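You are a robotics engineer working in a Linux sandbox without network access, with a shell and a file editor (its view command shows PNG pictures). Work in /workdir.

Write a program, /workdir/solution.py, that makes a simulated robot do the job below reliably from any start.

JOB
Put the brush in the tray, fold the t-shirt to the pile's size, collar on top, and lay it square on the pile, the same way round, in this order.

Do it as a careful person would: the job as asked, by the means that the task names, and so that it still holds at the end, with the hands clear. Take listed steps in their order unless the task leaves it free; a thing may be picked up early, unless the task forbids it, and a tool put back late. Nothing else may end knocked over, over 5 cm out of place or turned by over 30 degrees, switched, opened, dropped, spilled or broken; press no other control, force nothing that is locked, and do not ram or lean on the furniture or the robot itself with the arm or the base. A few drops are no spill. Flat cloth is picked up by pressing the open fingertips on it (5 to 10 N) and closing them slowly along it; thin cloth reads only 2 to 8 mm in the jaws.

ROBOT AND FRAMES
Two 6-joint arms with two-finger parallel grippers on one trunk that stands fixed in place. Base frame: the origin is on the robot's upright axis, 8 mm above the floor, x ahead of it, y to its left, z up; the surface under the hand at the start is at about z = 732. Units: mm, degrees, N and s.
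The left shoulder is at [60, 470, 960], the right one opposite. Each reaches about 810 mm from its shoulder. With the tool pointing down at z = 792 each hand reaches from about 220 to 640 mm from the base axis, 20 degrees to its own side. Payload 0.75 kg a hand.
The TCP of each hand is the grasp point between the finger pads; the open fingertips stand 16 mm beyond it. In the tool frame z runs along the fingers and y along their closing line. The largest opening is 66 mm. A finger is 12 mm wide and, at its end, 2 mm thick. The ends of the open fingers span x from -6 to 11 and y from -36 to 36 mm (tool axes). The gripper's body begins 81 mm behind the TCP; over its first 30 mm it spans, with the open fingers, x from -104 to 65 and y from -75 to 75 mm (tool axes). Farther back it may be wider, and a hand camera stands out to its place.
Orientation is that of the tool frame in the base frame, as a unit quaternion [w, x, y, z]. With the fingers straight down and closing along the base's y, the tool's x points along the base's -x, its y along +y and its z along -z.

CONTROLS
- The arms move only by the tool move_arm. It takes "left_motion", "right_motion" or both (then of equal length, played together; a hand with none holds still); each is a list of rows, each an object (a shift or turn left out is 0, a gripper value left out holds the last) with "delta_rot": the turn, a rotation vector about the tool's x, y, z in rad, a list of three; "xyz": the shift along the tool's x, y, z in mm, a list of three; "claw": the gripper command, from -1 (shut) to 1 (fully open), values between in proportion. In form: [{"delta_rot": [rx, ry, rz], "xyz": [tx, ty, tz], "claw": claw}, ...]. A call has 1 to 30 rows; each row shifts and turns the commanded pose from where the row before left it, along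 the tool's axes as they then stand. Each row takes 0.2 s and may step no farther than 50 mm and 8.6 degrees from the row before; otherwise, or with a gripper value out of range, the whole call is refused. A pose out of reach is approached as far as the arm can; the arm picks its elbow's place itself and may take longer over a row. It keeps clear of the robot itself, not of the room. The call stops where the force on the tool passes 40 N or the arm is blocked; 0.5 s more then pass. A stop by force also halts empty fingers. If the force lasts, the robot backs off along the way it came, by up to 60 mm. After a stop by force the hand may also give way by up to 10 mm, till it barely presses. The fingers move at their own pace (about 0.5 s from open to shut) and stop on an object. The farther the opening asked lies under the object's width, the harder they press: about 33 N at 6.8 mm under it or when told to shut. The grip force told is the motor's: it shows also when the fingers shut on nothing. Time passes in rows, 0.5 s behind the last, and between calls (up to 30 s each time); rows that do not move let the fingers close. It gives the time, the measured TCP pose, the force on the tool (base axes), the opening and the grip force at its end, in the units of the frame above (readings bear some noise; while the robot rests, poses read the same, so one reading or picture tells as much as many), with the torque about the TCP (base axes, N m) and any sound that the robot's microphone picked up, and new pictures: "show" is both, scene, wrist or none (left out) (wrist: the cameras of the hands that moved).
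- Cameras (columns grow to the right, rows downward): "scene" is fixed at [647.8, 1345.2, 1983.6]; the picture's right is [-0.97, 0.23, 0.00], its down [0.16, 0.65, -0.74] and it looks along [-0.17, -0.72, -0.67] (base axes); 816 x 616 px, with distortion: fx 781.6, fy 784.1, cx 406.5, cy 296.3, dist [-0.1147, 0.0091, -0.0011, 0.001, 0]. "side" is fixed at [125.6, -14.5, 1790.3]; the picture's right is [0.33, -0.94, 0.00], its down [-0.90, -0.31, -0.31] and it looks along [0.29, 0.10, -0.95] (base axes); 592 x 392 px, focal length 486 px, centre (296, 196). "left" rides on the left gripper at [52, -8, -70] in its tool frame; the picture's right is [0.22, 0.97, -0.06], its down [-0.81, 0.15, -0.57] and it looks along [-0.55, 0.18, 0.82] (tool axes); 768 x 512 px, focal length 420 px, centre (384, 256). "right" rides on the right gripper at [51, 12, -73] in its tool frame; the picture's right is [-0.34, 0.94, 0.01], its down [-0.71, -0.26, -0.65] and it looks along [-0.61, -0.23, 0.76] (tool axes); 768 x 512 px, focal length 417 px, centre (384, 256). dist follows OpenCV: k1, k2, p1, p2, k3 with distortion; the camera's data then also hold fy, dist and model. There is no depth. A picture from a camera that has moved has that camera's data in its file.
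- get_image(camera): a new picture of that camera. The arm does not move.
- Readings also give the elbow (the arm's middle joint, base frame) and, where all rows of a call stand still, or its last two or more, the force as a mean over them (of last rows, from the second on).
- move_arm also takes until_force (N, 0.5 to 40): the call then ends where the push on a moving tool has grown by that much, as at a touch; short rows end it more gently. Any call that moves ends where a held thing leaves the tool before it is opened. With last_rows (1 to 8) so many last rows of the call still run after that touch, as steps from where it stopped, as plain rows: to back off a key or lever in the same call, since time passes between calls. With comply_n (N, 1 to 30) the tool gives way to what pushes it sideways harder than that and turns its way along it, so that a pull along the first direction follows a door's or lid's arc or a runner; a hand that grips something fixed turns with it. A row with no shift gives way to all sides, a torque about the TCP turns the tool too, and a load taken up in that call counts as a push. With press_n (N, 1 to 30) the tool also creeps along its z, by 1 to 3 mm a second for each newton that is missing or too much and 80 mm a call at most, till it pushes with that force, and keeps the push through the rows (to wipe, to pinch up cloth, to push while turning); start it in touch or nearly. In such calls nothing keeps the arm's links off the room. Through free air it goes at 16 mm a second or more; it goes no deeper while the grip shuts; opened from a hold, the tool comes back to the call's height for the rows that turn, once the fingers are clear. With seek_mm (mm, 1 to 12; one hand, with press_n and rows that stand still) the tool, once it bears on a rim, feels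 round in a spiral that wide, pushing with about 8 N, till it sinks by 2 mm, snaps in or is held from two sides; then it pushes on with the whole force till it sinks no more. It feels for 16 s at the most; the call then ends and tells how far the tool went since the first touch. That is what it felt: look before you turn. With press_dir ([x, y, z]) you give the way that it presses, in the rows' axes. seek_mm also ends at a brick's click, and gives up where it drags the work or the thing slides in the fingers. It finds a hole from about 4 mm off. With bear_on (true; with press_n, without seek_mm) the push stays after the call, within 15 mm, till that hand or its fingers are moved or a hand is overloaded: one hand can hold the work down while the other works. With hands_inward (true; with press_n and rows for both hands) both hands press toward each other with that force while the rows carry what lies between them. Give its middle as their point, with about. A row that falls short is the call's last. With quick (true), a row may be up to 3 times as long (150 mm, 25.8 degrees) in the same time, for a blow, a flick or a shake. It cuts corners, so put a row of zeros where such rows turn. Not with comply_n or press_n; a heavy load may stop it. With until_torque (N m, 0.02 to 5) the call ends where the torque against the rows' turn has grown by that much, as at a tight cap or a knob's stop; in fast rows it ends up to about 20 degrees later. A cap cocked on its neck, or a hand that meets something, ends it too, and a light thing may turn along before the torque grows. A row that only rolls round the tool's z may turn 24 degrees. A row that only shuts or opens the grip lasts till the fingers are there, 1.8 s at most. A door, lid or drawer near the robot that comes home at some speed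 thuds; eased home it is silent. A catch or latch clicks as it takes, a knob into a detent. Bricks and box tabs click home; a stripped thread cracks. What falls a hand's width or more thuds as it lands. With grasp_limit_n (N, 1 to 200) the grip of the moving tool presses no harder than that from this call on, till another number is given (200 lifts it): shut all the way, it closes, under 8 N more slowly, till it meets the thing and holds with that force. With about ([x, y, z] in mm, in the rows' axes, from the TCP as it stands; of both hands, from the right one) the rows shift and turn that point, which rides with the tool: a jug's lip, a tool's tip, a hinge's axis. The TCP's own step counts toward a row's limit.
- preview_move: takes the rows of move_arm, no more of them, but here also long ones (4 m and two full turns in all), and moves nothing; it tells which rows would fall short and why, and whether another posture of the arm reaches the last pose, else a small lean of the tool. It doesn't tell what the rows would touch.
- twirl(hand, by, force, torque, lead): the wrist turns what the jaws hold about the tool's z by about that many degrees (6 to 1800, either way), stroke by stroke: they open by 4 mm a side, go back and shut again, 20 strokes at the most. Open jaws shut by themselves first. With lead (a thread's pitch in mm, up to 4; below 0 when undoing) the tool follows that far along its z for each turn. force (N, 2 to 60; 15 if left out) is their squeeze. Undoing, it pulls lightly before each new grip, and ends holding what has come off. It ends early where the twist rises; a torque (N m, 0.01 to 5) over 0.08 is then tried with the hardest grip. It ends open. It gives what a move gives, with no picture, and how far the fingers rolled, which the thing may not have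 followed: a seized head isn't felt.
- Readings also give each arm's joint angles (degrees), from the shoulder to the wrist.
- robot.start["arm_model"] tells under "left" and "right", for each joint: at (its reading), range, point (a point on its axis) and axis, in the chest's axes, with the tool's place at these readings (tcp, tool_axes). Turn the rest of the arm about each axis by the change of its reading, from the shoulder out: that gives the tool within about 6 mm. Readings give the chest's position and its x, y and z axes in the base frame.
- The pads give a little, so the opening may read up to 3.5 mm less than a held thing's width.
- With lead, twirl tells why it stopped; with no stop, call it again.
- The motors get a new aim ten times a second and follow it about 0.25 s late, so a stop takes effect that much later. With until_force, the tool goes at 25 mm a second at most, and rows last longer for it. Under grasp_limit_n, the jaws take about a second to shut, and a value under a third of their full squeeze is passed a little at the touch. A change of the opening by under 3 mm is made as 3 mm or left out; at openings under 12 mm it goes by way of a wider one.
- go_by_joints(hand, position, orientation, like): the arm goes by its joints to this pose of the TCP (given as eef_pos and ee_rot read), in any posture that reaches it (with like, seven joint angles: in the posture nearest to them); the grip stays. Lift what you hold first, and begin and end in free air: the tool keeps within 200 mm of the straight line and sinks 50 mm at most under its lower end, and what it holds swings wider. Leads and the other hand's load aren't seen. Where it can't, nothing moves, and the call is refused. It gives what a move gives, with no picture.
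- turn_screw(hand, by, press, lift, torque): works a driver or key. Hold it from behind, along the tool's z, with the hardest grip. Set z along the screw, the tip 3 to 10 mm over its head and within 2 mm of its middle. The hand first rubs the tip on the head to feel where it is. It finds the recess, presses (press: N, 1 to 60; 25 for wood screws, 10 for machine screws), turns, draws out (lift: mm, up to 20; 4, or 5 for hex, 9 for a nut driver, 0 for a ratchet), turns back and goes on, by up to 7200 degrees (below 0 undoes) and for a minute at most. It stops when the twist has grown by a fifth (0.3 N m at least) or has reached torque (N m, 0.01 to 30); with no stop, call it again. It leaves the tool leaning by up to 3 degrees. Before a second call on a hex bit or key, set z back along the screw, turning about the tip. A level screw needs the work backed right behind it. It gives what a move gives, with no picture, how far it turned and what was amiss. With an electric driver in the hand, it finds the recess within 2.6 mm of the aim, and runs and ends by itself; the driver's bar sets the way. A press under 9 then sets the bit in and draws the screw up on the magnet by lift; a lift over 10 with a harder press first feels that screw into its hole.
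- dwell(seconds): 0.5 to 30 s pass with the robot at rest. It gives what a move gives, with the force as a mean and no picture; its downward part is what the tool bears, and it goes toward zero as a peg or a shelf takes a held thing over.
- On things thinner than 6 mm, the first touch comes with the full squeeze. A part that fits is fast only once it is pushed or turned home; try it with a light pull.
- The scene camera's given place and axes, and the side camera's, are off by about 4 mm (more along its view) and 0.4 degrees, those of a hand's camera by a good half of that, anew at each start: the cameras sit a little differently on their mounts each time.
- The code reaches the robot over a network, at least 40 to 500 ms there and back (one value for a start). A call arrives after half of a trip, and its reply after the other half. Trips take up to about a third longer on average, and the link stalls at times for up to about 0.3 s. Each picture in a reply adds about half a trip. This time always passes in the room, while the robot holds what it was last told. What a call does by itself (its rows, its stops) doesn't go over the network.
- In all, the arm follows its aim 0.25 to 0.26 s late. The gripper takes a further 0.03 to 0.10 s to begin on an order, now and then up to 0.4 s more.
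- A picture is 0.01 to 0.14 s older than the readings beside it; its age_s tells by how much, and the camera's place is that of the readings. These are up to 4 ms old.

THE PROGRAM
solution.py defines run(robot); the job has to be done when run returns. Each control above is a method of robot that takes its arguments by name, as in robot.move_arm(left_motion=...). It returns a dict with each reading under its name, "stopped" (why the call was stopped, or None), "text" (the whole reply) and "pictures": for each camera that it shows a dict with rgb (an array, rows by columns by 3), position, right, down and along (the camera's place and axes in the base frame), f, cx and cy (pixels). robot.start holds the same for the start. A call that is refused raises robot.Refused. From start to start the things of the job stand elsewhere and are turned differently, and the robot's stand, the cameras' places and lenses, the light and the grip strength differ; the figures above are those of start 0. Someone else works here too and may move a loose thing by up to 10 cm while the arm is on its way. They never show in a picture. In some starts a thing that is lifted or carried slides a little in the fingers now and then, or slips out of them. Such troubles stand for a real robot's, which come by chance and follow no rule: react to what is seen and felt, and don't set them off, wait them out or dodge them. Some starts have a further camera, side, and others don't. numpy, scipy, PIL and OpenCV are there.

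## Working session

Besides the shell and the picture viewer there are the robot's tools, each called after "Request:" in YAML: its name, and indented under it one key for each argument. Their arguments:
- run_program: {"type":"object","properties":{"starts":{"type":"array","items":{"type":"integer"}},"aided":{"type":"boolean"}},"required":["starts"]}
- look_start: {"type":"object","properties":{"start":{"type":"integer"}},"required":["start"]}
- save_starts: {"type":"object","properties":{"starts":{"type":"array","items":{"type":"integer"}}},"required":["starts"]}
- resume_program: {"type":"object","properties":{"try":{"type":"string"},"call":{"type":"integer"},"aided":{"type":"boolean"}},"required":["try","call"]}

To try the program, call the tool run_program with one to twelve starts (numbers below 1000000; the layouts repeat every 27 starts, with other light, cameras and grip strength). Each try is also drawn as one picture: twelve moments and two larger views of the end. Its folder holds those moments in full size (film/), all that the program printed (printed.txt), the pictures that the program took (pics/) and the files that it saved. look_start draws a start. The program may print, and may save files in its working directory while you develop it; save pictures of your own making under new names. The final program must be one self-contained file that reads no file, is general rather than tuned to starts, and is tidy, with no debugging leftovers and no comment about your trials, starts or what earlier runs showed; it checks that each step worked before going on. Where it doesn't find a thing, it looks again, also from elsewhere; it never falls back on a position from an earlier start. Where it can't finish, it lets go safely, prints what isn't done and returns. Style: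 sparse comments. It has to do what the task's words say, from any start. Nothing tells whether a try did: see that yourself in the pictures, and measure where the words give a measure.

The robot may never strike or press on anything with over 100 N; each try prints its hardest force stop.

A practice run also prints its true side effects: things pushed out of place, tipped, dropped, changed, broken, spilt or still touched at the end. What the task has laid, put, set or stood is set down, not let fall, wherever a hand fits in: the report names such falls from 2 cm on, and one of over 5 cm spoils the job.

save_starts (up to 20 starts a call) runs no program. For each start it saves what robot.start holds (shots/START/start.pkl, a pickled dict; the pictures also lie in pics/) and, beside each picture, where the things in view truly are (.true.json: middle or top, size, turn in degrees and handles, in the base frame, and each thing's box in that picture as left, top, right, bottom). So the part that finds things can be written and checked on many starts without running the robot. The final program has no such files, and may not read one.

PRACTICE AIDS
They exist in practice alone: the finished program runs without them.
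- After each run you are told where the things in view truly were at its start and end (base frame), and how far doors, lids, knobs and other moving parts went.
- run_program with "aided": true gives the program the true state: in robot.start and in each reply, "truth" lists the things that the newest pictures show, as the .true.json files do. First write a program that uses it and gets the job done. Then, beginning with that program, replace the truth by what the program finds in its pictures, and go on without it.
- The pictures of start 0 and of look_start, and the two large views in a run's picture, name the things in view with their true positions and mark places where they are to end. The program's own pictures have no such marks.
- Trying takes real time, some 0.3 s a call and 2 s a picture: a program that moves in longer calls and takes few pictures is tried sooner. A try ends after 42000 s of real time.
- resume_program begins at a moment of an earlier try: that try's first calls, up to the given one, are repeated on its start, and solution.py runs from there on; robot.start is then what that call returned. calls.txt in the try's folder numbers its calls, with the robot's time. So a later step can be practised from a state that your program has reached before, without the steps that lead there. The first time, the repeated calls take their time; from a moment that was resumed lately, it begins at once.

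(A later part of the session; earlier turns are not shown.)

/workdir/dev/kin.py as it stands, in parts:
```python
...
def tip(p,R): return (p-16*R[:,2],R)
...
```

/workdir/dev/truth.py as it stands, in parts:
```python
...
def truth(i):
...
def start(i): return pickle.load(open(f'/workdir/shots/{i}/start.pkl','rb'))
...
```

```bash
cd /workdir && cat dev/kin.py && cat dev/e3.py && cat dev/e8.py && cat dev/e7.py
```

```text
L1,L2,WRIST=305.9,300.06,200.0
def joints(h,p,R):
    """reach margin (mm) and the wrist's three angles (deg), elbow up, wrist bent down"""
    d=p-WRIST*R[:,2]-SH[h]; r=np.hypot(d[0],d[1]); z=d[2]; D=np.hypot(r,z); low=np.radians(8.8)
    slack=L1+L2-D if np.arctan2(z,r)>low else L2-np.hypot(r-L1*np.cos(low),z-L1*np.sin(low))
    D=min(D,L1+L2-.01)
    e=np.arctan2(z,r)-np.arccos(np.clip((D*D+L2*L2-L1*L1)/(2*D*L2),-1,1))
    out=np.array([d[0]/r,d[1]/r,0]); f=np.cos(e)*out+np.sin(e)*UP; s=np.array([-out[1],out[0],0]); n=np.sin(e)*out-np.cos(e)*UP
    t=R[:,2]; bend=np.arccos(np.clip(t@f,-1,1)); roll=np.arctan2(t@s,t@n)
    ax=np.cos(roll)*s-np.sin(roll)*n
    twist=np.arctan2(ax@R[:,0],ax@R[:,1])
    return slack,np.degrees(roll),np.degrees(bend),np.degrees(twist)
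BODY=np.array([[65,0,-70],[-104,0,-90],[-130,0,-140],[0,75,-90],[0,-75,-90],[0,36,16],[0,-36,16]])
def margin(h,p,R):
    s,a,b,c=joints(h,p,R); Q=p+BODY@R.T
    return min(s,(140-abs(a))*2,(122-b)*3,(b-10)*3,(168-abs(c))*2,np.maximum(Q[:,0]-180,Q[:,2]-850).min())
def Rz(a): return Rot.from_euler('z',a,degrees=True).as_matrix()
def tip(p,R): return (p-16*R[:,2],R)
def best_pinch(h,pts,yaw,zt):
    o=[]
    for c0,xy in pts:
        for d in range(-40,41,5):
            for a in range(-20,41,5):
                R=down(yaw+d,a)
                if min(margin(h,*tip(P(xy,zt+z),R)) for z in (-18,40))>8: o.append((c0+(d/12)**2+(a/22)**2,d,a,xy))
    return min(o,key=lambda t:t[0]) if o else (99,0,0,None)
def plan_pinch(m,u,v,zt,half=117):
    yaw=np.degrees(np.arctan2(u[1],u[0])); o=[]
    for sg in (-1,1):
        near,far=HANDS[::-sg]
        a=best_pinch(near,[(((k+110)/25)**2,m+k*u+sg*half*v) for k in (-115,-105,-95,-85)],yaw,zt)
        b=best_pinch(far,[(((k-110)/25)**2,m+k*u+sg*half*v) for k in (115,100,85,70)],yaw,zt)
        o.append((a[0]+b[0],sg,{near:a,far:b}))
    return min(o,key=lambda t:t[0])
LAY=[(150,415,35),(30,365,35),(-102,233,35),(-85,178,35),(0,130,35),(60,75,35),(92,28,38)]
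def ridge(G,m,u,v,sg,zt,O,th,s,hh,roll,relax=0,half=117):
    T=Rz(th); U=T@P(u,0); S=sg*T@P(v,0); yaw=np.degrees(np.arctan2(u[1],u[0]))
    Q=Rot.from_rotvec(np.cross(UP,S)*np.radians(roll)).as_matrix()
    return {h:tip(P(O,zt+hh)+s*S+((xy-m)@u)*U,Q@T@down(yaw+d*(1-relax),a*(1-relax))) for h,(c,d,a,xy) in G.items()}
def plan_lay(G,m,u,v,sg,zt):
    o=[]
    for th in (45,60,75,90):
        for x in range(400,521,30):
            for y in range(-90,61,30):
                mg=min(margin(h,*q) for w in LAY for h,q in ridge(G,m,u,v,sg,zt,(x,y),sg*th,*w).items())
                o.append((-min(mg,25)+abs(y+30)*.02+abs(th-75)*.03+abs(x-m[0])*.02,round(mg),sg*th,(x,y)))
    return min(o)
def run(robot):
    b=Bot(robot); m,u,v=b.frame(); zt=b.T['brush']['foot_top_z'][0]
    c,sg,G=plan_pinch(m,u,v,zt); _,mg,th,O=plan_lay(G,m,u,v,sg,zt); O=np.array(O,float)
    print(sg,G,mg,th,O)
    at=lambda z:ridge(G,m,u,v,sg,zt,m,0,117,z,0)
    b.go({h:[at(110)[h],at(25)[h]] for h in G}); b.log('above')
    b.snap('above',list(G))
    b.go(at(-16),step=12); b.log('press')
    b.play({h:[at(-16+.2*(k%2==0))[h]+(w,) for k,w in enumerate([54,42,30,18,6,0,0])] for h in G}); b.log('pinch')
    b.snap('pinch',list(G))
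    W=[at(60)]+[ridge(G,m,u,v,sg,zt,m+(O-m)*k,th*k,117+(LAY[0][0]-117)*k,60+(LAY[0][1]-60)*k**1.5,LAY[0][2]*min(1,2*k)) for k in (.25,.5,.75,1)]
    print([[round(margin(h,*w[h])) for h in G] for w in W])
    b.go({h:[w[h] for w in W[:3]] for h in G},step=35); b.log('lift'); b.snap('lift')
    b.go({h:[w[h] for w in W[3:]] for h in G},step=35); b.log('A'); b.snap('A')
    W=[ridge(G,m,u,v,sg,zt,O,th,*w) for w in LAY]
    b.go({h:[w[h] for w in W[1:3]] for h in G},step=35); b.log('C'); b.snap('C')
    b.go({h:[w[h] for w in W[3:]] for h in G},step=30); b.log('G'); b.snap('G')
    b.play({h:[W[-1][h]+(30,)] for h in G}); 
    X=[ridge(G,m,u,v,sg,zt,O,th,*w) for w in [(135,50,38),(150,150,20)]]
    b.go({h:[w[h] for w in X] for h in G}); b.log('out')
    b.go({'left':(P((300,450),1000),down()),'right':(P((300,-450),1000),down())},claw=66); b.snap('done')
    print(b.T['shirt'])
def run(robot):
    b=Bot(robot); b.cmd={'left':(P((300,450),1000),down()),'right':(P((300,-450),1000),down())}
    zt=747; u=unit([.29,-.957]); a=np.array([-u[1],u[0]]); yaw=np.degrees(np.arctan2(u[1],u[0]))
    E={'left':np.array([341,67.])+25*u,'right':np.array([423,-188.])-35*u}
    def at(s,z,roll,w=8):
        o={}
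        for h in HANDS:
            R=Rot.from_rotvec(-P(u,0)*np.radians(-roll)).as_matrix()@(down(yaw,20) if h=='left' else down(yaw+180,2))
            n=np.cos(np.radians(roll))*P(a,0)+np.sin(np.radians(roll))*UP
            o[h]=tip(P(E[h]+s*a,zt+z)+w/2*n,R)
        return o
    def go(ws,**kw):
        W=[at(*w) for w in ws]; print([[round(margin(h,*w[h])) for h in HANDS] for w in W],W[0]['left'][1][:,2].round(2)); b.go({h:[w[h] for w in W] for h in HANDS},**kw)
    go([(-15,120,40,56),(-15,20,40,56)],claw=56); b.log('above'); b.snap('above',HANDS)
    go([(-15,-7,40,56),(25,-7,40,56)],step=14); b.log('in'); b.snap('in',HANDS)
    b.play({h:[at(25,-7,40,max(w,8))[h]+(w,) for w in [44,32,20,8,0]] for h in HANDS}); b.log('shut'); b.snap('shut',HANDS)
    go([(30,60,40),(60,250,45),(-30,420,40)],step=45); b.log('up'); b.snap('up')
    go([(85,370,40),(215,238,55),(200,183,50),(115,130,40),(55,75,38),(22,20,40)],step=40); b.log('laid'); b.snap('laid')
    b.play({h:[at(22,20,40,18)[h]+(22,),at(18,22,40,30)[h]+(34,),at(5,32,40,34)[h]+(34,),at(-15,55,40,34)[h]+(34,),at(-25,95,40,34)[h]+(34,)] for h in HANDS})
    b.go({'left':(P((300,400),1000),down()),'right':(P((300,-400),1000),down(60))},claw=66); b.snap('done')
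    print(b.T['shirt'])
def piles(b,tag):
    o={}
    for c in ('scene','side','right'):
        r=b.robot.get_image(camera=c)
        for t in r['truth']:
            if t['name'].startswith('folded'): o[t['centre'][2]]=(t['centre'],t['yaw'],t['tilt'])
        if len(o)>1: break
    print('   ',tag,[o[k] for k in sorted(o)])
def run(robot):
    b=Bot(robot); h='right'; pl=b.T['pile']; pc=np.array(pl['centre'][:2]); zp=pl['foot_top_z'][1]; zt=b.T['brush']['foot_top_z'][0]
    at=lambda z,d=(0,0),yaw=0:tip(P(pc+d,zp+z),down(yaw))
    piles(b,'0')
    b.go({h:[at(120),at(25)],'left':[(P((300,450),1000),down())]*2}); b.log('above',[h])
    for z in (5,0,-5,-10): b.go({h:at(z)},step=10); b.log('press',[h])
    b.go({h:at(-10,(0,-40))},step=8); b.log('drag',[h]); piles(b,'y-40')
    b.go({h:at(-10,(0,-40),15)},step=8); b.log('rot',[h]); piles(b,'r15')
    b.go({h:at(-10,(0,-40),0)},step=8); b.log('rot',[h]); piles(b,'r0')
    b.go({h:at(-10,(-40,-40))},step=8); b.log('drag',[h]); piles(b,'x-40')
    b.go({h:[at(60,(-40,-40)),at(60,(160,-40)),at(-38,(160,-40))]}); b.log('side',[h])
    b.go({h:at(-38,(80,-40))},step=8); b.log('push',[h]); piles(b,'pushed'); b.snap('p',['scene','right'])
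```

```bash
cd /workdir && cat dev/study.py dev/truth.py dev/view.py dev/vis0.py dev/mont.py
```

```text
exec(open('/workdir/dev/lib.py').read())
L1,L2,WRIST=305.9,300.06,200.0
BODY=np.array([[65,0,-70],[-104,0,-90],[-130,0,-140],[0,75,-90],[0,-75,-90]])
dot=lambda a,b:(a*b).sum(-1)
def margins(h,t,R):
    p=t-16*R[...,2]
    d=p-WRIST*R[...,2]-SH[h]; r=np.hypot(d[...,0],d[...,1]); z=d[...,2]; D=np.hypot(r,z); low=np.radians(8.8)
    slack=np.where(np.arctan2(z,r)>low,L1+L2-D,L2-np.hypot(r-L1*np.cos(low),z-L1*np.sin(low)))
    e=(np.arctan2(z,r)-np.arccos(np.clip((D*D+L2*L2-L1*L1)/(2*D*L2),-1,1)))[...,None]
    out=d*[1,1,0]/r[...,None]; f=np.cos(e)*out+np.sin(e)*UP; s=np.cross(UP,out); n=np.sin(e)*out-np.cos(e)*UP
    t=R[...,2]; bend=np.degrees(np.arccos(np.clip(dot(t,f),-1,1))); roll=np.arctan2(dot(t,s),dot(t,n))
    ax=np.cos(roll)[...,None]*s-np.sin(roll)[...,None]*n
    twist=np.degrees(np.arctan2(dot(ax,R[...,0]),dot(ax,R[...,1])))
    Q=p[...,None,:]+BODY@np.swapaxes(R,-1,-2)
    return np.min([slack,(140-abs(np.degrees(roll)))*2,(122-bend)*3,(bend-12)*3,(165-abs(twist))*2,np.maximum(Q[...,0]-180,Q[...,2]-850).min(-1)],0)
if __name__=='__main__':
  LAY=[(150,415,20,75),(30,365,20,75),(-102,233,20,75),(-85,178,20,75),(0,130,20,60),(60,75,25,50),(92,25,30,45),(135,55,30,45)]
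  def ok(h,ex,ey,th,f,p,z0):
    a=np.array([np.cos(np.radians(th)),np.sin(np.radians(th)),0]); l=np.cross(UP,a); inw=-1 if h=='left' else 1
    R0=down(th+inw*90,p) if f==0 else down(th-inw*90,-p)
    m=1e9
    for s,z,lo,hi in LAY:
        R=Rot.from_rotvec(-l*np.radians(np.arange(lo,hi+1,5))[:,None]).as_matrix()@R0
        t=np.stack([ex-s*a[0],ey-s*a[1],0*ex+z0+z],-1)[...,None,:]
        m=np.minimum(m,margins(h,t,np.broadcast_to(R,t.shape[:-2]+R.shape)).max(-1))
    return m>8
  xs=np.arange(350,601,50); ys=np.arange(-700,300,10); ex,ey=np.meshgrid(xs,ys,indexing='ij')
  def runs(m):
    d=np.diff(np.r_[0,m,0].astype(int)); return ','.join('%d:%d'%(ys[i],ys[j-1]) for i,j in zip(np.where(d>0)[0],np.where(d<0)[0]) if j-i>2) or '-'
  print('right hand, y-range of its track for x=',xs)
  for th in (-30,0,30):
    for f in (0,1):
        for p in (-15,0,15,30):
            print(th,'cam '+('in ','out')[f],'inward pitch',p,' | '.join(runs(m) for m in ok('right',ex,ey,th,f,p,765)))
import json,glob,pickle,numpy as np
def truth(i):
    T={}
    for f in sorted(glob.glob(f'/workdir/shots/{i}/pics/*.true.json')):
        for t in json.load(open(f))['things']:
            n=t['name']
            if n=='tray' and 'top' in t: n='traytop'
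            if n.startswith('folded'): n='pile%d'%t['centre'][2]
            if n=='blue work t-shirt': n='shirt'
            T[n]=t
    ps=sorted(k for k in T if k.startswith('pile'))
    T['piles']=[T.pop(k) for k in ps]
    return T
def start(i): return pickle.load(open(f'/workdir/shots/{i}/start.pkl','rb'))
if __name__=='__main__':
  for i in range(4,30):
    T=truth(i); s=T['shirt']; c=np.array(s['corners']); o=np.array(s['own_corners'])
    I=lambda v:[int(x) for x in v]
    print(i,[k for k in T if k not in('shirt','tray','traytop','brush','piles')],'B',I(T['brush']['centre']),I(T['brush']['size']),T['brush']['yaw'],T['brush']['tilt'],'T',I(T['tray']['centre']),I(T['tray']['size']),T['tray']['yaw'],'S',I(s['centre']),'L%d W%d span%d'%(np.linalg.norm(c[0]-c[1]),np.linalg.norm(c[1]-c[2]),np.linalg.norm(o[2]-o[3])),I(s['neck']),s['top_z'],'P',[(I(p['centre']),p['yaw']) for p in T['piles']],[I(p['size']) for p in T['piles'][-1:]])
import sys,glob,pickle,cv2,numpy as np
sys.path.insert(0,'/workdir/dev')
from mont import mont
def proj(c,X):
    d=np.asarray(X,float)-c['position']; z=d@c['along']; x=d@c['right']/z; y=d@c['down']/z
    if c.get('dist') is not None:
        k1,k2,p1,p2,k3=c['dist']; r=x*x+y*y; g=1+k1*r+k2*r*r+k3*r**3
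        x,y=x*g+2*p1*x*y+p2*(r+2*x*x),y*g+p1*(r+2*y*y)+2*p2*x*y
    return np.stack([c['f']*x+c['cx'],c.get('fy',c['f'])*y+c['cy']],-1)
def crop(f,S=400,R=400):
    c,T=pickle.load(open(f,'rb')); im=c['rgb'][:,:,::-1].copy()
    if f.endswith(('left.pkl','right.pkl')) or 'shirt' not in T: return cv2.resize(im,(S,S*2//3),interpolation=cv2.INTER_AREA)
    m=np.array(T['shirt']['centre']); uv=proj(c,m); k=S/(2*R*c['f']/((m-c['position'])@c['along']))
    return cv2.warpAffine(im,np.array([[k,0,S/2-k*uv[0]],[0,k,S*.42-k*uv[1]]]),(S,int(S*.8)),flags=cv2.INTER_CUBIC)
if __name__=='__main__':
    cols,S,R=map(int,sys.argv[1:4]); fs=[f for g in sys.argv[4:] for f in sorted(glob.glob('/workdir/runs/'+g))]
    ims=[crop(f,S,R) for f in fs]
    ims=[np.clip(i*(200/np.percentile(i,97)),0,255).astype(np.uint8) for i in ims]
    mont(ims,cols,'/tmp/a.png',1.0,[f.split('/')[-2].split('start')[-1]+' '+f.split('snap_')[-1].rsplit('_',1)[0] for f in fs])
exec(open('/workdir/dev/lib.py').read())
sys.path.insert(0,'/workdir/dev'); from truth import *; from view import proj; from mont import mont
from scipy.optimize import least_squares
HALF=[(140.5,214),(70,214),(88,250),(-31,319),(-103,214),(-140.5,214),(-140.5,105),(-168,68),(-152,45),(-145,0)]
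OUT=np.array(HALF+[(a,-b) for a,b in HALF[-2::-1]])
def sdist(q,poly):
    a=poly; e=np.roll(poly,-1,0)-a; d=q[:,None]-a; t=np.clip((d*e).sum(-1)/(e*e).sum(-1),0,1); r=d-t[...,None]*e
    D=np.hypot(r[...,0],r[...,1]); k=D.argmin(1); i=np.arange(len(q))
    return D[i,k]*np.sign(e[k,0]*d[i,k,1]-e[k,1]*d[i,k,0])
def rays(c,uv):
    K=np.array([[c['f'],0,c['cx']],[0,c.get('fy',c['f']),c['cy']],[0,0,1]])
    n=cv2.undistortPoints(np.asarray(uv,float).reshape(-1,1,2),K,c.get('dist')).reshape(-1,2)
    return n[:,:1]*c['right']+n[:,1:]*c['down']+c['along']
def edges(c):
    im=cv2.GaussianBlur(c['rgb'].astype(np.float32),(0,0),1)+4; bl=np.log(im[...,2]/im[...,0]); g=np.log(im[...,2]/im[...,1]); L=im.mean(2)
    lit=L>.5*np.percentile(L,85); hi=np.percentile(bl[lit&(g>0)],80); lo=np.percentile(bl[lit],15)
    m=(bl>(hi+lo)/2+.03)&(g>-.02)&(L>.3*np.percentile(L,85)); t=(bl<lo+.3*(hi-lo))&lit
    m=cv2.morphologyEx(m.astype(np.uint8),cv2.MORPH_OPEN,np.ones((5,5))); core=cv2.dilate(((bl>hi-.25*(hi-lo))&lit&(g>0)).astype(np.uint8),np.ones((9,9)))>0
    e=(m>cv2.erode(m,np.ones((3,3))))&(cv2.dilate(t.astype(np.uint8),np.ones((7,7)))>0)&core
    return np.argwhere(e)[::3,::-1],m
if __name__=='__main__':
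  ims=[]
  for i in range(14):
    s=start(i); b=Bot.__new__(Bot); b.T=truth(i); m,u,v=b.frame(); zt=b.T['brush']['foot_top_z'][0]; line=str(i)
    for n,c in s['pictures'].items():
        uv,mk=edges(c)
        if len(uv)<50: continue
        d=rays(c,uv)
        def pts(x,d):
            e=Rot.from_rotvec(np.radians(x[:3])).apply(d); o=c['position']+x[3:]; q=(o+e*((zt+5-o[2])/e[:,2])[:,None])[:,:2]-m
            return np.c_[q@u,q@v]
        x=np.zeros(6); hand=n in HANDS; w=np.r_[[1/4]*3,[1/8]*3] if hand else np.r_[[1/.4]*3,[1/4]*3]
        for lim in (45,20,8):
            k=abs(sdist(pts(x,d),OUT))<lim
            if k.sum()<30: break
            x=least_squares(lambda x:np.r_[sdist(pts(x,d[k]),OUT)/3,x*w],x,loss='soft_l1').x
        if k.sum()<150: continue
        rms=np.std(sdist(pts(x,d[k]),OUT))
        if hand:
            p,R=pose(s,n); t=p+16*R[:,2]; te=Rot.from_rotvec(np.radians(x[:3])).apply(t-c['position'])+c['position']+x[3:]-t
            line+=' | %s rot%s tip%s n%d r%.1f'%(n[0],x[:3].round(1),te.round(),k.sum(),rms)
            q=pts(x,d); im=np.zeros((230,360,3),np.uint8); cv2.polylines(im,[(OUT[:,::-1]/2+[180,115]).astype(np.int32)],True,(0,0,255))
            for a in q: cv2.circle(im,tuple(np.clip(a[::-1]/2+[180,115],-9,999).astype(int).tolist()),0,(255,255,255))
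            ims.append(im)
        else: line+=' | %s %s'%(n,(pts(x*0,d[k])-pts(x,d[k])).mean(0).round())
    print(line)
  mont(ims[:12],4,'/tmp/a.png')
  print({(n,c.get('model'),c['rgb'].shape) for i in range(40) for n,c in start(i)['pictures'].items()})
import cv2, numpy as np, sys
def mont(ims, cols, out, scale=1.0, labels=None):
    ims=[cv2.imread(i) if isinstance(i,str) else i for i in ims]
    ims=[cv2.resize(i,None,fx=scale,fy=scale,interpolation=cv2.INTER_AREA) for i in ims]
    h=max(i.shape[0] for i in ims); w=max(i.shape[1] for i in ims)
    rows=(len(ims)+cols-1)//cols
    M=np.zeros((rows*h,cols*w,3),np.uint8)
    for k,i in enumerate(ims):
        if i.ndim==2: i=cv2.cvtColor(i,cv2.COLOR_GRAY2BGR)
        M[k//cols*h:k//cols*h+i.shape[0],k%cols*w:k%cols*w+i.shape[1]]=i
        if labels: cv2.putText(M,str(labels[k]),(k%cols*w+5,k//cols*h+20),0,0.6,(0,255,255),2)
    cv2.imwrite(out,M)
if __name__=='__main__':
    mont(sys.argv[4:],int(sys.argv[2]),sys.argv[1],float(sys.argv[3]),[s.split('/')[-1][:-4] for s in sys.argv[4:]])
```

View /workdir/start0/pics/000_scene.png

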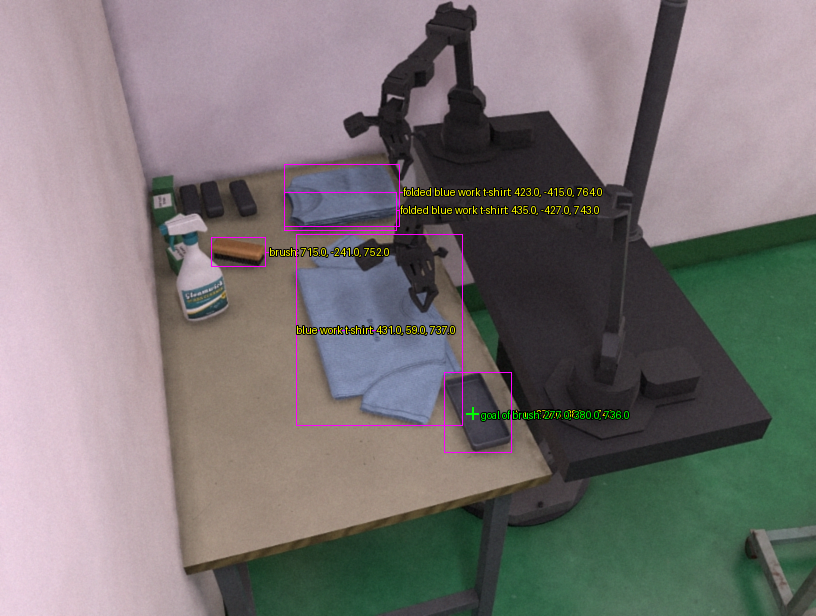

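View /workdir/start0/pics/000_side.png

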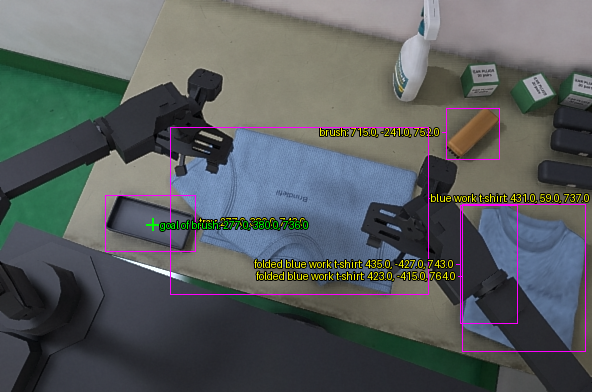

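```bash
cd /workdir && ls runs/012_start4 runs/012_start4/film runs/006_start4; cat runs/012_start4/printed.txt; cat shots/0/pics/*side.true.json; cat runs/006_start4/calls.txt
```

```text
runs/006_start4:
calls.txt
film
film.png
log.pkl
pics
printed.txt
snap_00_above_left.pkl
snap_00_above_right.pkl
snap_01_pinch_left.pkl
snap_01_pinch_right.pkl
snap_02_lift_scene.pkl
snap_02_lift_side.pkl
snap_03_A_scene.pkl
snap_03_A_side.pkl
snap_04_C_scene.pkl
snap_04_C_side.pkl
snap_05_G_scene.pkl
snap_05_G_side.pkl
snap_06_done_scene.pkl
snap_06_done_side.pkl
solution.py

runs/012_start4:
calls.txt
film
film.png
log.pkl
pics
printed.txt
snap_00_above_left.pkl
snap_00_above_right.pkl
snap_01_in_left.pkl
snap_01_in_right.pkl
snap_02_shut_left.pkl
snap_02_shut_right.pkl
snap_03_up_scene.pkl
snap_03_up_side.pkl
snap_04_laid_scene.pkl
snap_04_laid_side.pkl
snap_05_done_scene.pkl
snap_05_done_side.pkl
solution.py

runs/012_start4/film:
00_26s.png
01_33s.png
02_33s.png
03_42s.png
04_42s.png
05_45s.png
06_45s.png
07_50s.png
08_50s.png
09_55s.png
10_55s.png
11_55s.png
[[63, 40], [48, 26]] [ 0.68 -0.15 -0.72]
above    t=33.4/3 l [345  48 809] e[ 1  1 13] F[ 0 -2  2] w55.9 g0 r [ 411 -155  802] e[1 1 5] F[1 1 1] w55.9 g0 
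[[48, 29], [70, 21]] [ 0.68 -0.15 -0.72]
STOP stopped in row 5 (right hand): the force on the tool passed its limit at 45 N (the readings are from after the stop); the commanded pose is now the measured one
in       t=35.2/16 l [345  47 782] e[0 0 0] F[ 1 -2  0] w55.7 g0 r [ 414 -150  780] e[0 0 0] F[ 4  4 -1] w55.7 g0 ['stops so far: 1, the hardest at 45 N', 'stopped in row 5 (right hand): the force on the tool passed its limit at 45 N (the readings are from after the stop); the commanded pose is now the measured one']
shut     t=42.0/110 l [364  50 767] e[ 0 -4 13] F[-4  7 13] w8.6 g10 r [ 437 -145  769] e[ 7  5 14] F[2 2 6] w6.5 g27 ['stops so far: 1, the hardest at 45 N']
[[73, 23], [124, 74], [51, 109]] [ 0.68 -0.15 -0.72]
up       t=45.4/160 l [ 308   40 1178] e[-3  2 -3] F[-2  9 -8] w7.2 g6 r [ 375 -160 1171] e[ -2   5 -11] F[ 0  3 -4] w6.2 g25 ['stops so far: 1, the hardest at 45 N']
[[71, 71], [84, 56], [74, 50], [73, 47], [71, 26], [65, 24]] [ 0.68 -0.15 -0.72]
laid     t=50.2/222 l [362  52 787] e[ 1 -1  6] F[ 1 -2  2] w7.2 g5 r [ 429 -151  786] e[2 0 4] F[1 2 2] w6.2 g26 ['stops so far: 1, the hardest at 45 N']
{'name': 'blue work t-shirt', 'centre': [497.0, -55.0, 758.0], 'corners': [[584.0, 98.0, 756.0], [340.0, 64.0, 754.0], [407.0, -199.0, 776.0], [657.0, -175.0, 758.0]], 'top_z': 798.0, 'own_corners': [[406.0, 87.0, 749.0], [480.0, 34.0, 749.0], [478.0, -76.0, 748.0], [530.0, 15.0, 755.0]], 'lies_open': 0.31, 'neck': [457.0, 92.0, 756.0]}
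{"time_s": 0.0, "things": [{"name": "brush", "centre": [715.0, -241.0, 752.0], "size": [45.0, 134.0, 39.0], "yaw": -118.0, "tilt": 0, "foot_top_z": [732.0, 771.0], "box": [446, 108, 499, 159]}, {"name": "tray", "top": [277.0, 380.0, 736.0], "size": [170.0, 73.0], "yaw": -86.0}, {"name": "blue work t-shirt", "centre": [431.0, 59.0, 737.0], "corners": [[555.0, 281.0, 743.0], [274.0, 263.0, 735.0], [301.0, -164.0, 734.0], [582.0, -146.0, 742.0]], "top_z": 748.0, "own_corners": [[301.0, -164.0, 734.0], [274.0, 263.0, 735.0], [377.0, 375.0, 735.0], [417.0, -262.0, 735.0]], "lies_open": 0.59, "neck": [283.0, 49.0, 741.0], "box": [170, 127, 428, 294]}, {"name": "tray", "centre": [277.0, 380.0, 743.0], "size": [180.0, 82.0, 22.0], "yaw": -86.0, "tilt": 0, "foot_top_z": [732.0, 754.0], "box": [105, 195, 195, 251]}, {"name": "folded blue work t-shirt", "centre": [423.0, -415.0, 764.0], "size": [234.0, 303.0, 21.0], "yaw": -88.0, "tilt": 0, "foot_top_z": [753.0, 775.0], "box": [462, 204, 585, 351]}, {"name": "folded blue work t-shirt", "centre": [435.0, -427.0, 743.0], "size": [234.0, 303.0, 21.0], "yaw": -91.0, "tilt": 0, "foot_top_z": [730.0, 755.0], "box": [460, 205, 517, 323]}]}1 2.9 s move_arm
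2 3.0 s get_image
3 3.2 s get_image
4 4.6 s move_arm
5 12.7 s move_arm
6 12.7 s get_image
7 12.9 s get_image
8 14.8 s move_arm
9 14.9 s get_image
10 15.1 s get_image
11 17.9 s move_arm
12 18.0 s get_image
13 18.2 s get_image
14 20.8 s move_arm
15 20.9 s get_image
16 21.1 s get_image
17 23.7 s move_arm
18 23.8 s get_image
19 24.0 s get_image
20 25.4 s move_arm
21 26.1 s move_arm
22 29.2 s move_arm
23 29.3 s get_image
24 29.4 s get_image
```

```bash
cd /workdir && python3 dev/view.py 4 400 300 '012*/snap*.pkl' && python3 -c "
import pickle;s=pickle.load(open('shots/0/start.pkl','rb'));print(s['arm_model']['right']);print(s['pictures']['left'].keys())"
```

```text
{'at': [51.95, 16.75, 0.0, 75.56, 0.07, 89.13, 51.69], 'range': [[-175.0, 175.0], [-104.0, 70.0], [0.0, 0.0], [2.0, 178.0], [-175.0, 175.0], [-105.0, 126.0], [-175.0, 175.0]], 'point': [[60.0, -470.0, -48.0], [60.0, -470.0, 0.0], [60.0, -470.0, 0.0], [148.4, -357.0, 270.1], [271.6, -199.6, 262.0], [333.2, -120.9, 258.0], [331.4, -122.9, 153.3]], 'axis': [[0.0, 0.0, 1.0], [-0.7875, 0.6163, 0.0], [0.0, 0.0, 0.0], [-0.7875, 0.6163, 0.0], [0.6158, 0.7869, -0.0403], [-0.7875, 0.6163, 0.0012], [-0.0165, -0.0192, -0.9997]], 'slides': [False, False, False, False, False, False, False], 'tcp': [329.9, -124.8, 58.3], 'tool_axes': [[-0.9999, -0.0037, 0.0158], [-0.004, 0.9998, -0.0191], [-0.0157, -0.0191, -0.9997]]}
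dict_keys(['position', 'right', 'down', 'along', 'f', 'cx', 'cy', 'age_s', 'rgb'])
```

View /tmp/a.png

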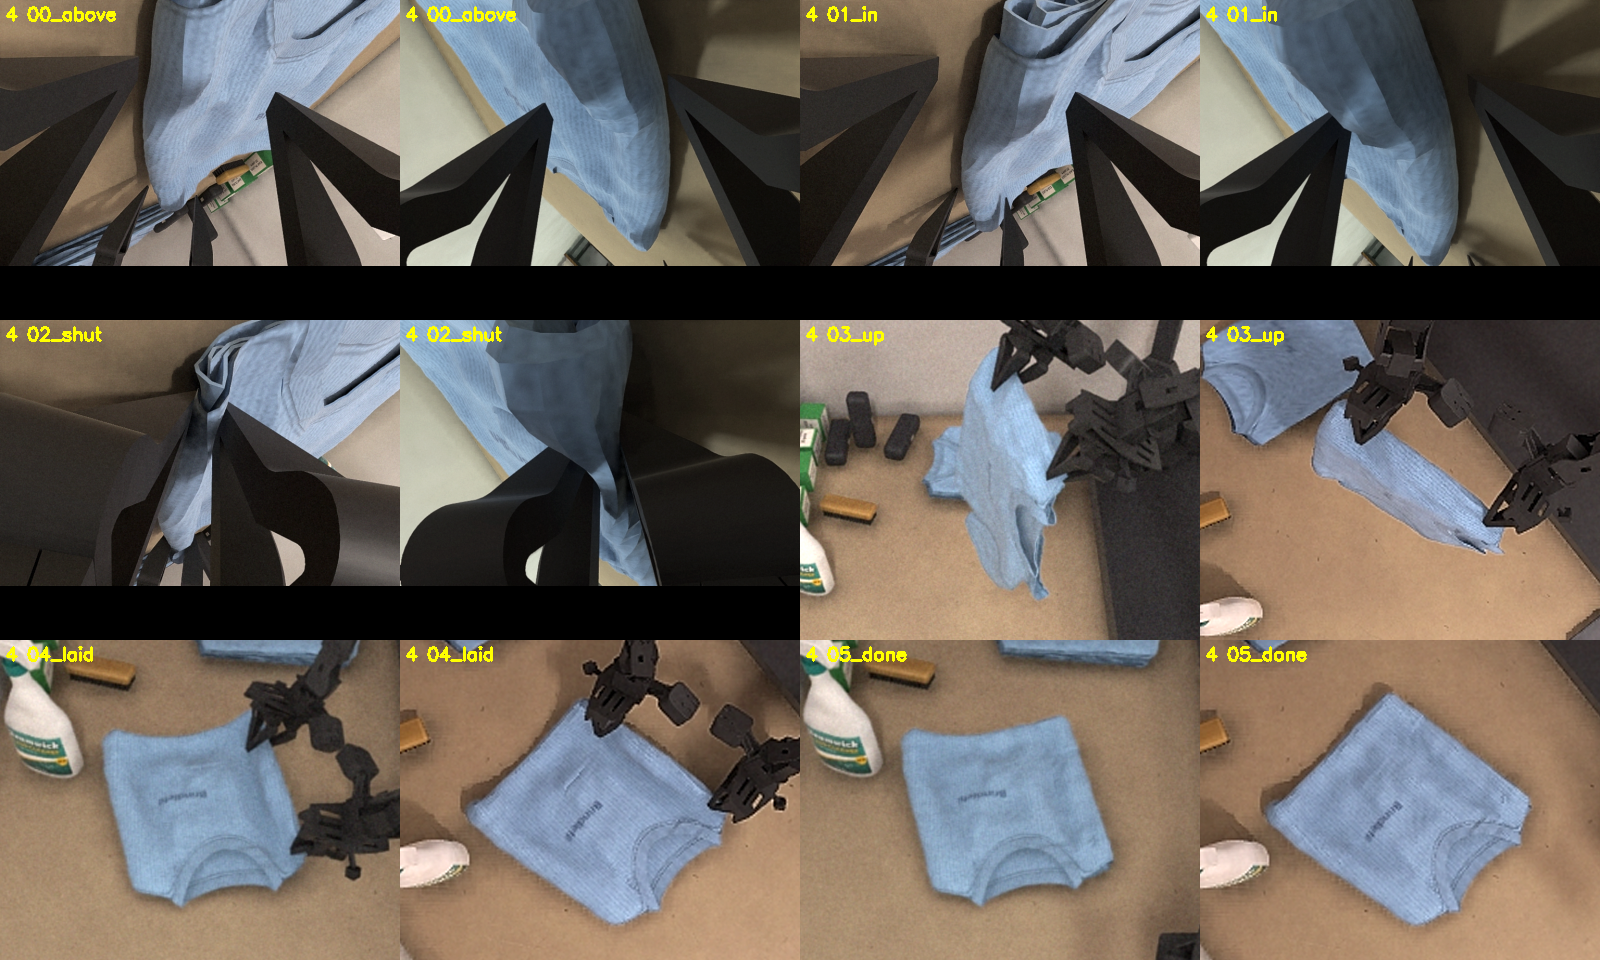

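```bash
mkdir -p /workdir/src && cd /workdir && cat > src/a_geom.py <<'EOF'
"""Put the brush in the tray, fold the t-shirt with both hands and lay it on the pile."""
import itertools
from collections import namedtuple

import cv2
import numpy as np
from scipy.optimize import least_squares
from scipy.spatial.transform import Rotation

HANDS = ("left", "right")
SIDE = {"left": 1, "right": -1}
UP = np.array([0.0, 0.0, 1.0])

SHOULDER = {h: np.array([60.0, 470.0 * SIDE[h], 960.0]) for h in HANDS}
UPPER_ARM, FOREARM, WRIST_TO_TIP, TCP_TO_TIP, OPEN = 305.9, 300.0, 216.0, 16.0, 66.0
LOWEST_UPPER_ARM = np.radians(8.8)
DECK_FRONT, DECK_TOP = 180.0, 850.0
HAND_CORNERS = np.array([[65, 0, -86], [-104, 0, -106], [-130, 0, -156], [0, 75, -106], [0, -75, -106]])

# A hand's pose is given by the point between its fingertips and the tool's axes.
Pose = namedtuple("Pose", "tip axes")


class Trouble(Exception):
    """A step cannot be finished."""


# ---------------------------------------------------------------- geometry

def dot(a, b):
    return (a * b).sum(-1)


def norm(a):
    return np.linalg.norm(a, axis=-1)


def wrap(angle, period=360):
    return (angle + period / 2) % period - period / 2


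def heading(angle):
    return np.array([np.cos(np.radians(angle)), np.sin(np.radians(angle))])


def bearing(v):
    return np.degrees(np.arctan2(v[1], v[0]))


def point(xy, z):
    return np.array([xy[0], xy[1], z], float)


def turn(axis, angle):
    return Rotation.from_euler(axis, angle, degrees=True).as_matrix()


def down(yaw=0, pitch=0, roll=0):
    """Fingers down, the camera looking toward yaw; pitch leans them that way, roll to the left of it."""
    return turn("z", yaw) @ np.diag([-1.0, 1.0, -1.0]) @ turn("YX", [-pitch, -roll])


def to_world(place, local):
    """A place is x, y and a heading; local points lie along that heading and to its left."""
    c, s = heading(place[2])
    return np.asarray(local, float) @ np.array([[c, s], [-s, c]]) + place[:2]


def to_local(place, xy):
    c, s = heading(place[2])
    return (np.asarray(xy, float) - place[:2]) @ np.array([[c, -s], [s, c]])


def mirrored(half):
    return np.array(half + [(a, -b) for a, b in half[::-1] if b], float)


def rectangle(length, width, corner=0.5):
    a, b = length / 2, width / 2
    return mirrored([(a, b - corner), (a - corner, b), (corner - a, b), (-a, b - corner)])


def depth_inside(points, outline):
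    """Signed distance of points from a counter-clockwise outline, positive inside."""
    edge = np.roll(outline, -1, 0) - outline
    d = points[:, None] - outline
    gap = norm(d - np.clip(dot(d, edge) / dot(edge, edge), 0, 1)[..., None] * edge).min(1)
    left = edge[:, 0] * d[..., 1] > edge[:, 1] * d[..., 0]
    crossed = ((d[..., 1] < 0) != (d[..., 1] < edge[:, 1])) & (left == (edge[:, 1] > 0))
    return np.where(crossed.sum(1) % 2, gap, -gap)


def gap_between(a, b):
    """Clearance between two convex outlines; a may be a stack of shifted copies."""
    first = a.reshape(-1, *a.shape[-2:])[0]
    edges = np.vstack([np.roll(p, -1, 0) - p for p in (first, b)])
    normals = (edges[:, ::-1] * [1, -1] / norm(edges)[:, None]).T
    pa, pb = a @ normals, b @ normals
    return np.maximum(pa.min(-2) - pb.max(0), pb.min(0) - pa.max(-2)).max(-1)


def slack(hand, tip, axes):
    """Room (about mm) left to the arm's reach, the wrist's limits and the robot's own deck."""
    axes = np.broadcast_to(axes, tip.shape + (3,))
    along = axes[..., 2]
    d = tip - WRIST_TO_TIP * along - SHOULDER[hand]
    r, z, span = norm(d[..., :2]), d[..., 2], norm(d)
    rise = np.arctan2(z, r)
    from_elbow = np.hypot(r - UPPER_ARM * np.cos(LOWEST_UPPER_ARM), z - UPPER_ARM * np.sin(LOWEST_UPPER_ARM))
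    reach = np.where(rise > LOWEST_UPPER_ARM, UPPER_ARM + FOREARM - span, FOREARM - from_elbow)
    fold = np.arccos(np.clip((span ** 2 + FOREARM ** 2 - UPPER_ARM ** 2) / (2 * span * FOREARM), -1, 1))
    slope, out = (rise - fold)[..., None], d * [1, 1, 0] / r[..., None]
    ahead, beside = np.cos(slope) * out + np.sin(slope) * UP, np.cross(UP, out)
    under = np.cross(beside, ahead)
    bend = np.degrees(np.arccos(np.clip(dot(along, ahead), -1, 1)))
    roll = np.arctan2(dot(along, beside), dot(along, under))
    hinge = np.cos(roll)[..., None] * beside - np.sin(roll)[..., None] * under
    twist = np.degrees(np.arctan2(dot(hinge, axes[..., 0]), dot(hinge, axes[..., 1])))
    corners = tip[..., None, :] + HAND_CORNERS @ np.swapaxes(axes, -1, -2)
    deck = np.maximum(corners[..., 0] - DECK_FRONT, corners[..., 2] - DECK_TOP).min(-1)
    return np.min([reach, r - 90, span - 130, 2 * (140 - abs(np.degrees(roll))), 3 * (122 - bend),
                   3 * (bend - 12), 2 * (168 - abs(twist)), deck], 0)
EOF
cat > dev/study2.py <<'EOF'
exec(open('/workdir/src/a_geom.py').read())
import sys; sys.path.insert(0,'/workdir/dev'); from truth import *
LAY=np.array([(150,415,0),(90,390,.1),(30,365,.3),(-36,300,.7),(-102,233,1),(-85,178,.8),(0,130,.35),(60,75,0),(92,24,0),(135,55,0)])
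GR=np.array([(135,40,0),(135,-8,0),(95,-8,0),(90,60,0),(80,150,0),(70,250,0)])
xs=np.arange(380,641,40); ys=np.arange(-500,500,10); X,Y=np.meshgrid(xs,ys,indexing='ij'); O=np.stack([X,Y,0*X],-1)
def m(h,th,W,z0,p,d,k):
    T=turn('z',th); best=-1e9
    for peak in (35,50,65,75):
        R=T@turn('y',-(40+(peak-40)*W[:,2:3]))@down(-SIDE[h]*(90-d),p)
        t=O[...,None,:]+np.c_[-W[:,0],0*W[:,0]+SIDE[h]*k,W[:,1]+z0]@T.T
        best=np.maximum(best,slack(h,t,R).min(-1))
    return best
def runs(m):
    d=np.diff(np.r_[0,m,0].astype(int)); return ','.join('%d:%d'%(ys[i],ys[j-1]) for i,j in zip(np.where(d>0)[0],np.where(d<0)[0])) or '-'
print(xs)
for nm,W,z0 in (('lay',LAY,780),('grasp',GR,735)):
  for p in (12,25):
    for th in (-45,-30,-15,0,15,30):
        ok=(m('left',th,W,z0,p,0,108)>10)&(m('right',th,W,z0,p,0,108)>10)
        print(nm,p,th,' | '.join(runs(r) for r in ok))
for i in range(27):
    T=truth(i); I=lambda v:[int(x) for x in v[:2]]
    b=[k for k in T if 'bottle' in k or 'spray' in k]
    print(i,'S',I(T['shirt']['centre']),'T',I(T['tray']['centre']),int(T['tray']['yaw']),'P',I(T['piles'][-1]['centre']),int(T['piles'][-1]['yaw']+90),'bottle',[I(T[k]['centre']) for k in b])
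EOF
python3 dev/study2.py
```

```text
[380 420 460 500 540 580 620]
lay 12 -45 - | - | - | - | - | - | -
lay 12 -30 - | - | - | - | - | - | -
lay 12 -15 - | - | -160:-70 | -130:-100 | -100:-100 | - | -
lay 12 0 - | -120:120 | -110:110 | -90:90 | -80:80 | -50:50 | -20:20
lay 12 15 - | - | 70:160 | 100:130 | 100:100 | - | -
lay 12 30 - | - | - | - | - | - | -
lay 25 -45 - | - | - | - | - | - | -
lay 25 -30 - | - | - | -100:-100 | - | - | -
lay 25 -15 - | - | - | - | 40:70 | - | 10:10
lay 25 0 - | 0:0 | - | - | - | - | -
lay 25 15 - | - | - | - | -70:-40 | - | -10:-10
lay 25 30 - | - | - | 100:100 | - | - | -
grasp 12 -45 - | - | - | - | -130:-120 | - | -
grasp 12 -30 - | - | - | - | - | - | -
grasp 12 -15 - | - | - | -210:-130 | -190:-140 | -160:-150 | -
grasp 12 0 - | - | -90:90 | -80:80 | -80:80 | -50:50 | -20:20
grasp 12 15 - | - | - | 130:210 | 140:190 | 150:160 | -
grasp 12 30 - | - | - | - | - | - | -
grasp 25 -45 - | - | - | - | - | - | -
grasp 25 -30 - | - | - | - | -180:-180 | -140:-140 | -90:-90
grasp 25 -15 - | - | - | - | - | - | -
grasp 25 0 - | - | - | - | - | - | -
grasp 25 15 - | - | - | - | - | - | -
grasp 25 30 - | - | - | - | 180:180 | 140:140 | 90:90
0 S [431, 59] T [277, 380] -86 P [423, -415] 2 bottle []
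1 S [383, 57] T [243, 384] -89 P [356, -409] 5 bottle [[772, 85]]
2 S [466, 74] T [317, 397] -87 P [454, -426] 2 bottle []
3 S [393, 35] T [246, 360] -88 P [410, -462] 12 bottle []Traceback (most recent call last):
  File "/workdir/dev/study2.py", line 24, in <module>
    print(i,'S',I(T['shirt']['centre']),'T',I(T['tray']['centre']),int(T['tray']['yaw']),'P',I(T['piles'][-1]['centre']),int(T['piles'][-1]['yaw']+90),'bottle',[I(T[k]['centre']) for k in b])
                                                                                               ~~~~~~~~~~^^^^
IndexError: list index out of range
```

```bash
cd /workdir && cat > dev/study3.py <<'EOF'
src=open('/workdir/src/a_geom.py').read()
exec(src); exec(src[src.index('def slack'):].replace('def slack','def parts').replace('return np.min([','return np.array([reach,np.degrees(roll),bend,twist,deck]); np.min(['))
np.set_printoptions(linewidth=200,suppress=True)
LAY=np.array([(150,415,0),(90,390,.1),(30,365,.3),(-36,300,.7),(-102,233,1),(-85,178,.8),(0,130,.35),(60,75,0),(92,24,0),(135,55,0)])
def m(h,O,th,W,z0,p,d,k,peak):
    T=turn('z',th)
    R=T@turn('y',-(40+(peak-40)*W[:,2:3]))@down(-SIDE[h]*(90-d),p)
    t=point(O,0)+np.c_[-W[:,0],0*W[:,0]+SIDE[h]*k,W[:,1]+z0]@T.T
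    print(h,O,th,p); print(parts(h,t,R).round().astype(int))
if __name__=='__main__':
  for h in HANDS:
    m(h,(450,-200),-20,LAY,780,25 if h=='left' else 0,0,108,50)
  m('right',(450,-200),-20,LAY,780,25,0,108,50)
EOF
python3 dev/study3.py; python3 - <<'EOF'
import sys; sys.path.insert(0,'/workdir/dev'); from truth import *
for i in range(27):
    T=truth(i); I=lambda v:[int(x) for x in v[:2]]
    b=[k for k in T if 'bottle' in k or 'spray' in k]
    print(i,'S',I(T['shirt']['centre']),'T',I(T['tray']['centre']),int(T['tray']['yaw']),'P',[(I(p['centre']),int(p['yaw']+90)) for p in T['piles'][-1:]],'bottle',[I(T[k]['centre']) for k in b],'B',I(T['brush']['centre']),int(T['brush']['yaw']+90)%180)
EOF
```

```text
left (450, -200) -20 25
[[ 24   7 -13 -19 -42 -20  50  96 114 153]
 [  5   2   0  -1  -3  -3  -2   0  17  42]
 [ 69  71  74  62  52  49  27  16   6   6]
 [ 57  61  66  70  74  73  69  63  45  18]
 [370 343 314 242 285 239 199 149 104  83]]
right (450, -200) -20 0
[[118 138 153 191 207 235 282 311 258 276]
 [-42 -41 -41 -45 -54 -59 -59 -60 -66 -56]
 [106  94  82  64  49  45  47  46  44  51]
 [-10 -15 -19 -15  -7   3  16  30  47  43]
 [378 351 321 247 207 192 113  59  29  18]]
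right (450, -200) -20 25
[[ 178  198  212  249  262  294  355  394  181  184]
 [ -37  -29  -23  -24  -32  -73 -100 -117 -130 -104]
 [  80   66   53   32   13    8   15   23   35   35]
 [ -12  -23  -34  -38  -34   10   47   77  100   83]
 [ 370  343  314  241  199  183  104   49   19   10]]
0 S [431, 59] T [277, 380] -86 P [([423, -415], 2)] bottle [] B [715, -241] 152
1 S [383, 57] T [243, 384] -89 P [([356, -409], 5)] bottle [[772, 85]] B [708, -141] 45
2 S [466, 74] T [317, 397] -87 P [([454, -426], 2)] bottle [] B [691, -199] 140
3 S [393, 35] T [246, 360] -88 P [([410, -462], 12)] bottle [] B [577, -223] 178
4 S [377, 22] T [243, 352] -90 P [] bottle [] B [686, -326] 163
5 S [437, -40] T [338, 302] -96 P [([405, -515], -6)] bottle [] B [729, -316] 38
6 S [412, 50] T [250, 367] -85 P [([441, -424], -3)] bottle [] B [674, -221] 91
7 S [438, -108] T [330, 232] -94 P [([386, -569], -9)] bottle [] B [705, -316] 100
8 S [436, -136] T [264, 175] -83 P [] bottle [] B [696, -171] 5
9 S [411, -166] T [315, 177] -96 P [([320, -656], -7)] bottle [[787, -259]] B [624, -437] 77
10 S [393, 46] T [251, 372] -89 P [] bottle [[756, 9]] B [669, -159] 63
11 S [483, 56] T [344, 384] -89 P [([477, -421], -7)] bottle [] B [697, -192] 23
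12 S [445, 4] T [310, 334] -90 P [([410, -492], 2)] bottle [] B [660, -376] 143
13 S [461, 24] T [330, 355] -90 P [] bottle [] B [674, -130] 76
14 S [459, 39] T [327, 370] -90 P [([409, -459], 0)] bottle [] B [626, -254] 152
15 S [467, 34] T [340, 367] -91 P [] bottle [] B [713, -207] 78
16 S [383, 36] T [239, 362] -88 P [([375, -456], 10)] bottle [] B [652, -115] 78
17 S [451, 69] T [306, 395] -88 P [] bottle [] B [678, -126] 122
18 S [435, -12] T [317, 324] -93 P [([420, -488], -2)] bottle [] B [672, -334] 103
19 S [398, -38] T [293, 303] -95 P [([325, -529], 1)] bottle [] B [651, -328] 63
20 S [449, 32] T [329, 367] -92 P [([385, -430], -2)] bottle [] B [665, -244] 97
21 S [421, 37] T [273, 360] -88 P [([443, -445], -2)] bottle [] B [694, -241] 88
22 S [469, -24] T [373, 319] -96 P [([392, -477], -7)] bottle [] B [643, -445] 78
23 S [385, -35] T [234, 288] -87 P [([410, -537], 1)] bottle [] B [681, -227] 136
24 S [502, -128] T [367, 202] -90 P [([503, -631], -2)] bottle [] B [715, -362] 91
25 S [451, 60] T [298, 382] -87 P [] bottle [] B [710, -298] 80
26 S [414, 29] T [270, 355] -88 P [([401, -445], 8)] bottle [] B [738, -209] 64
```

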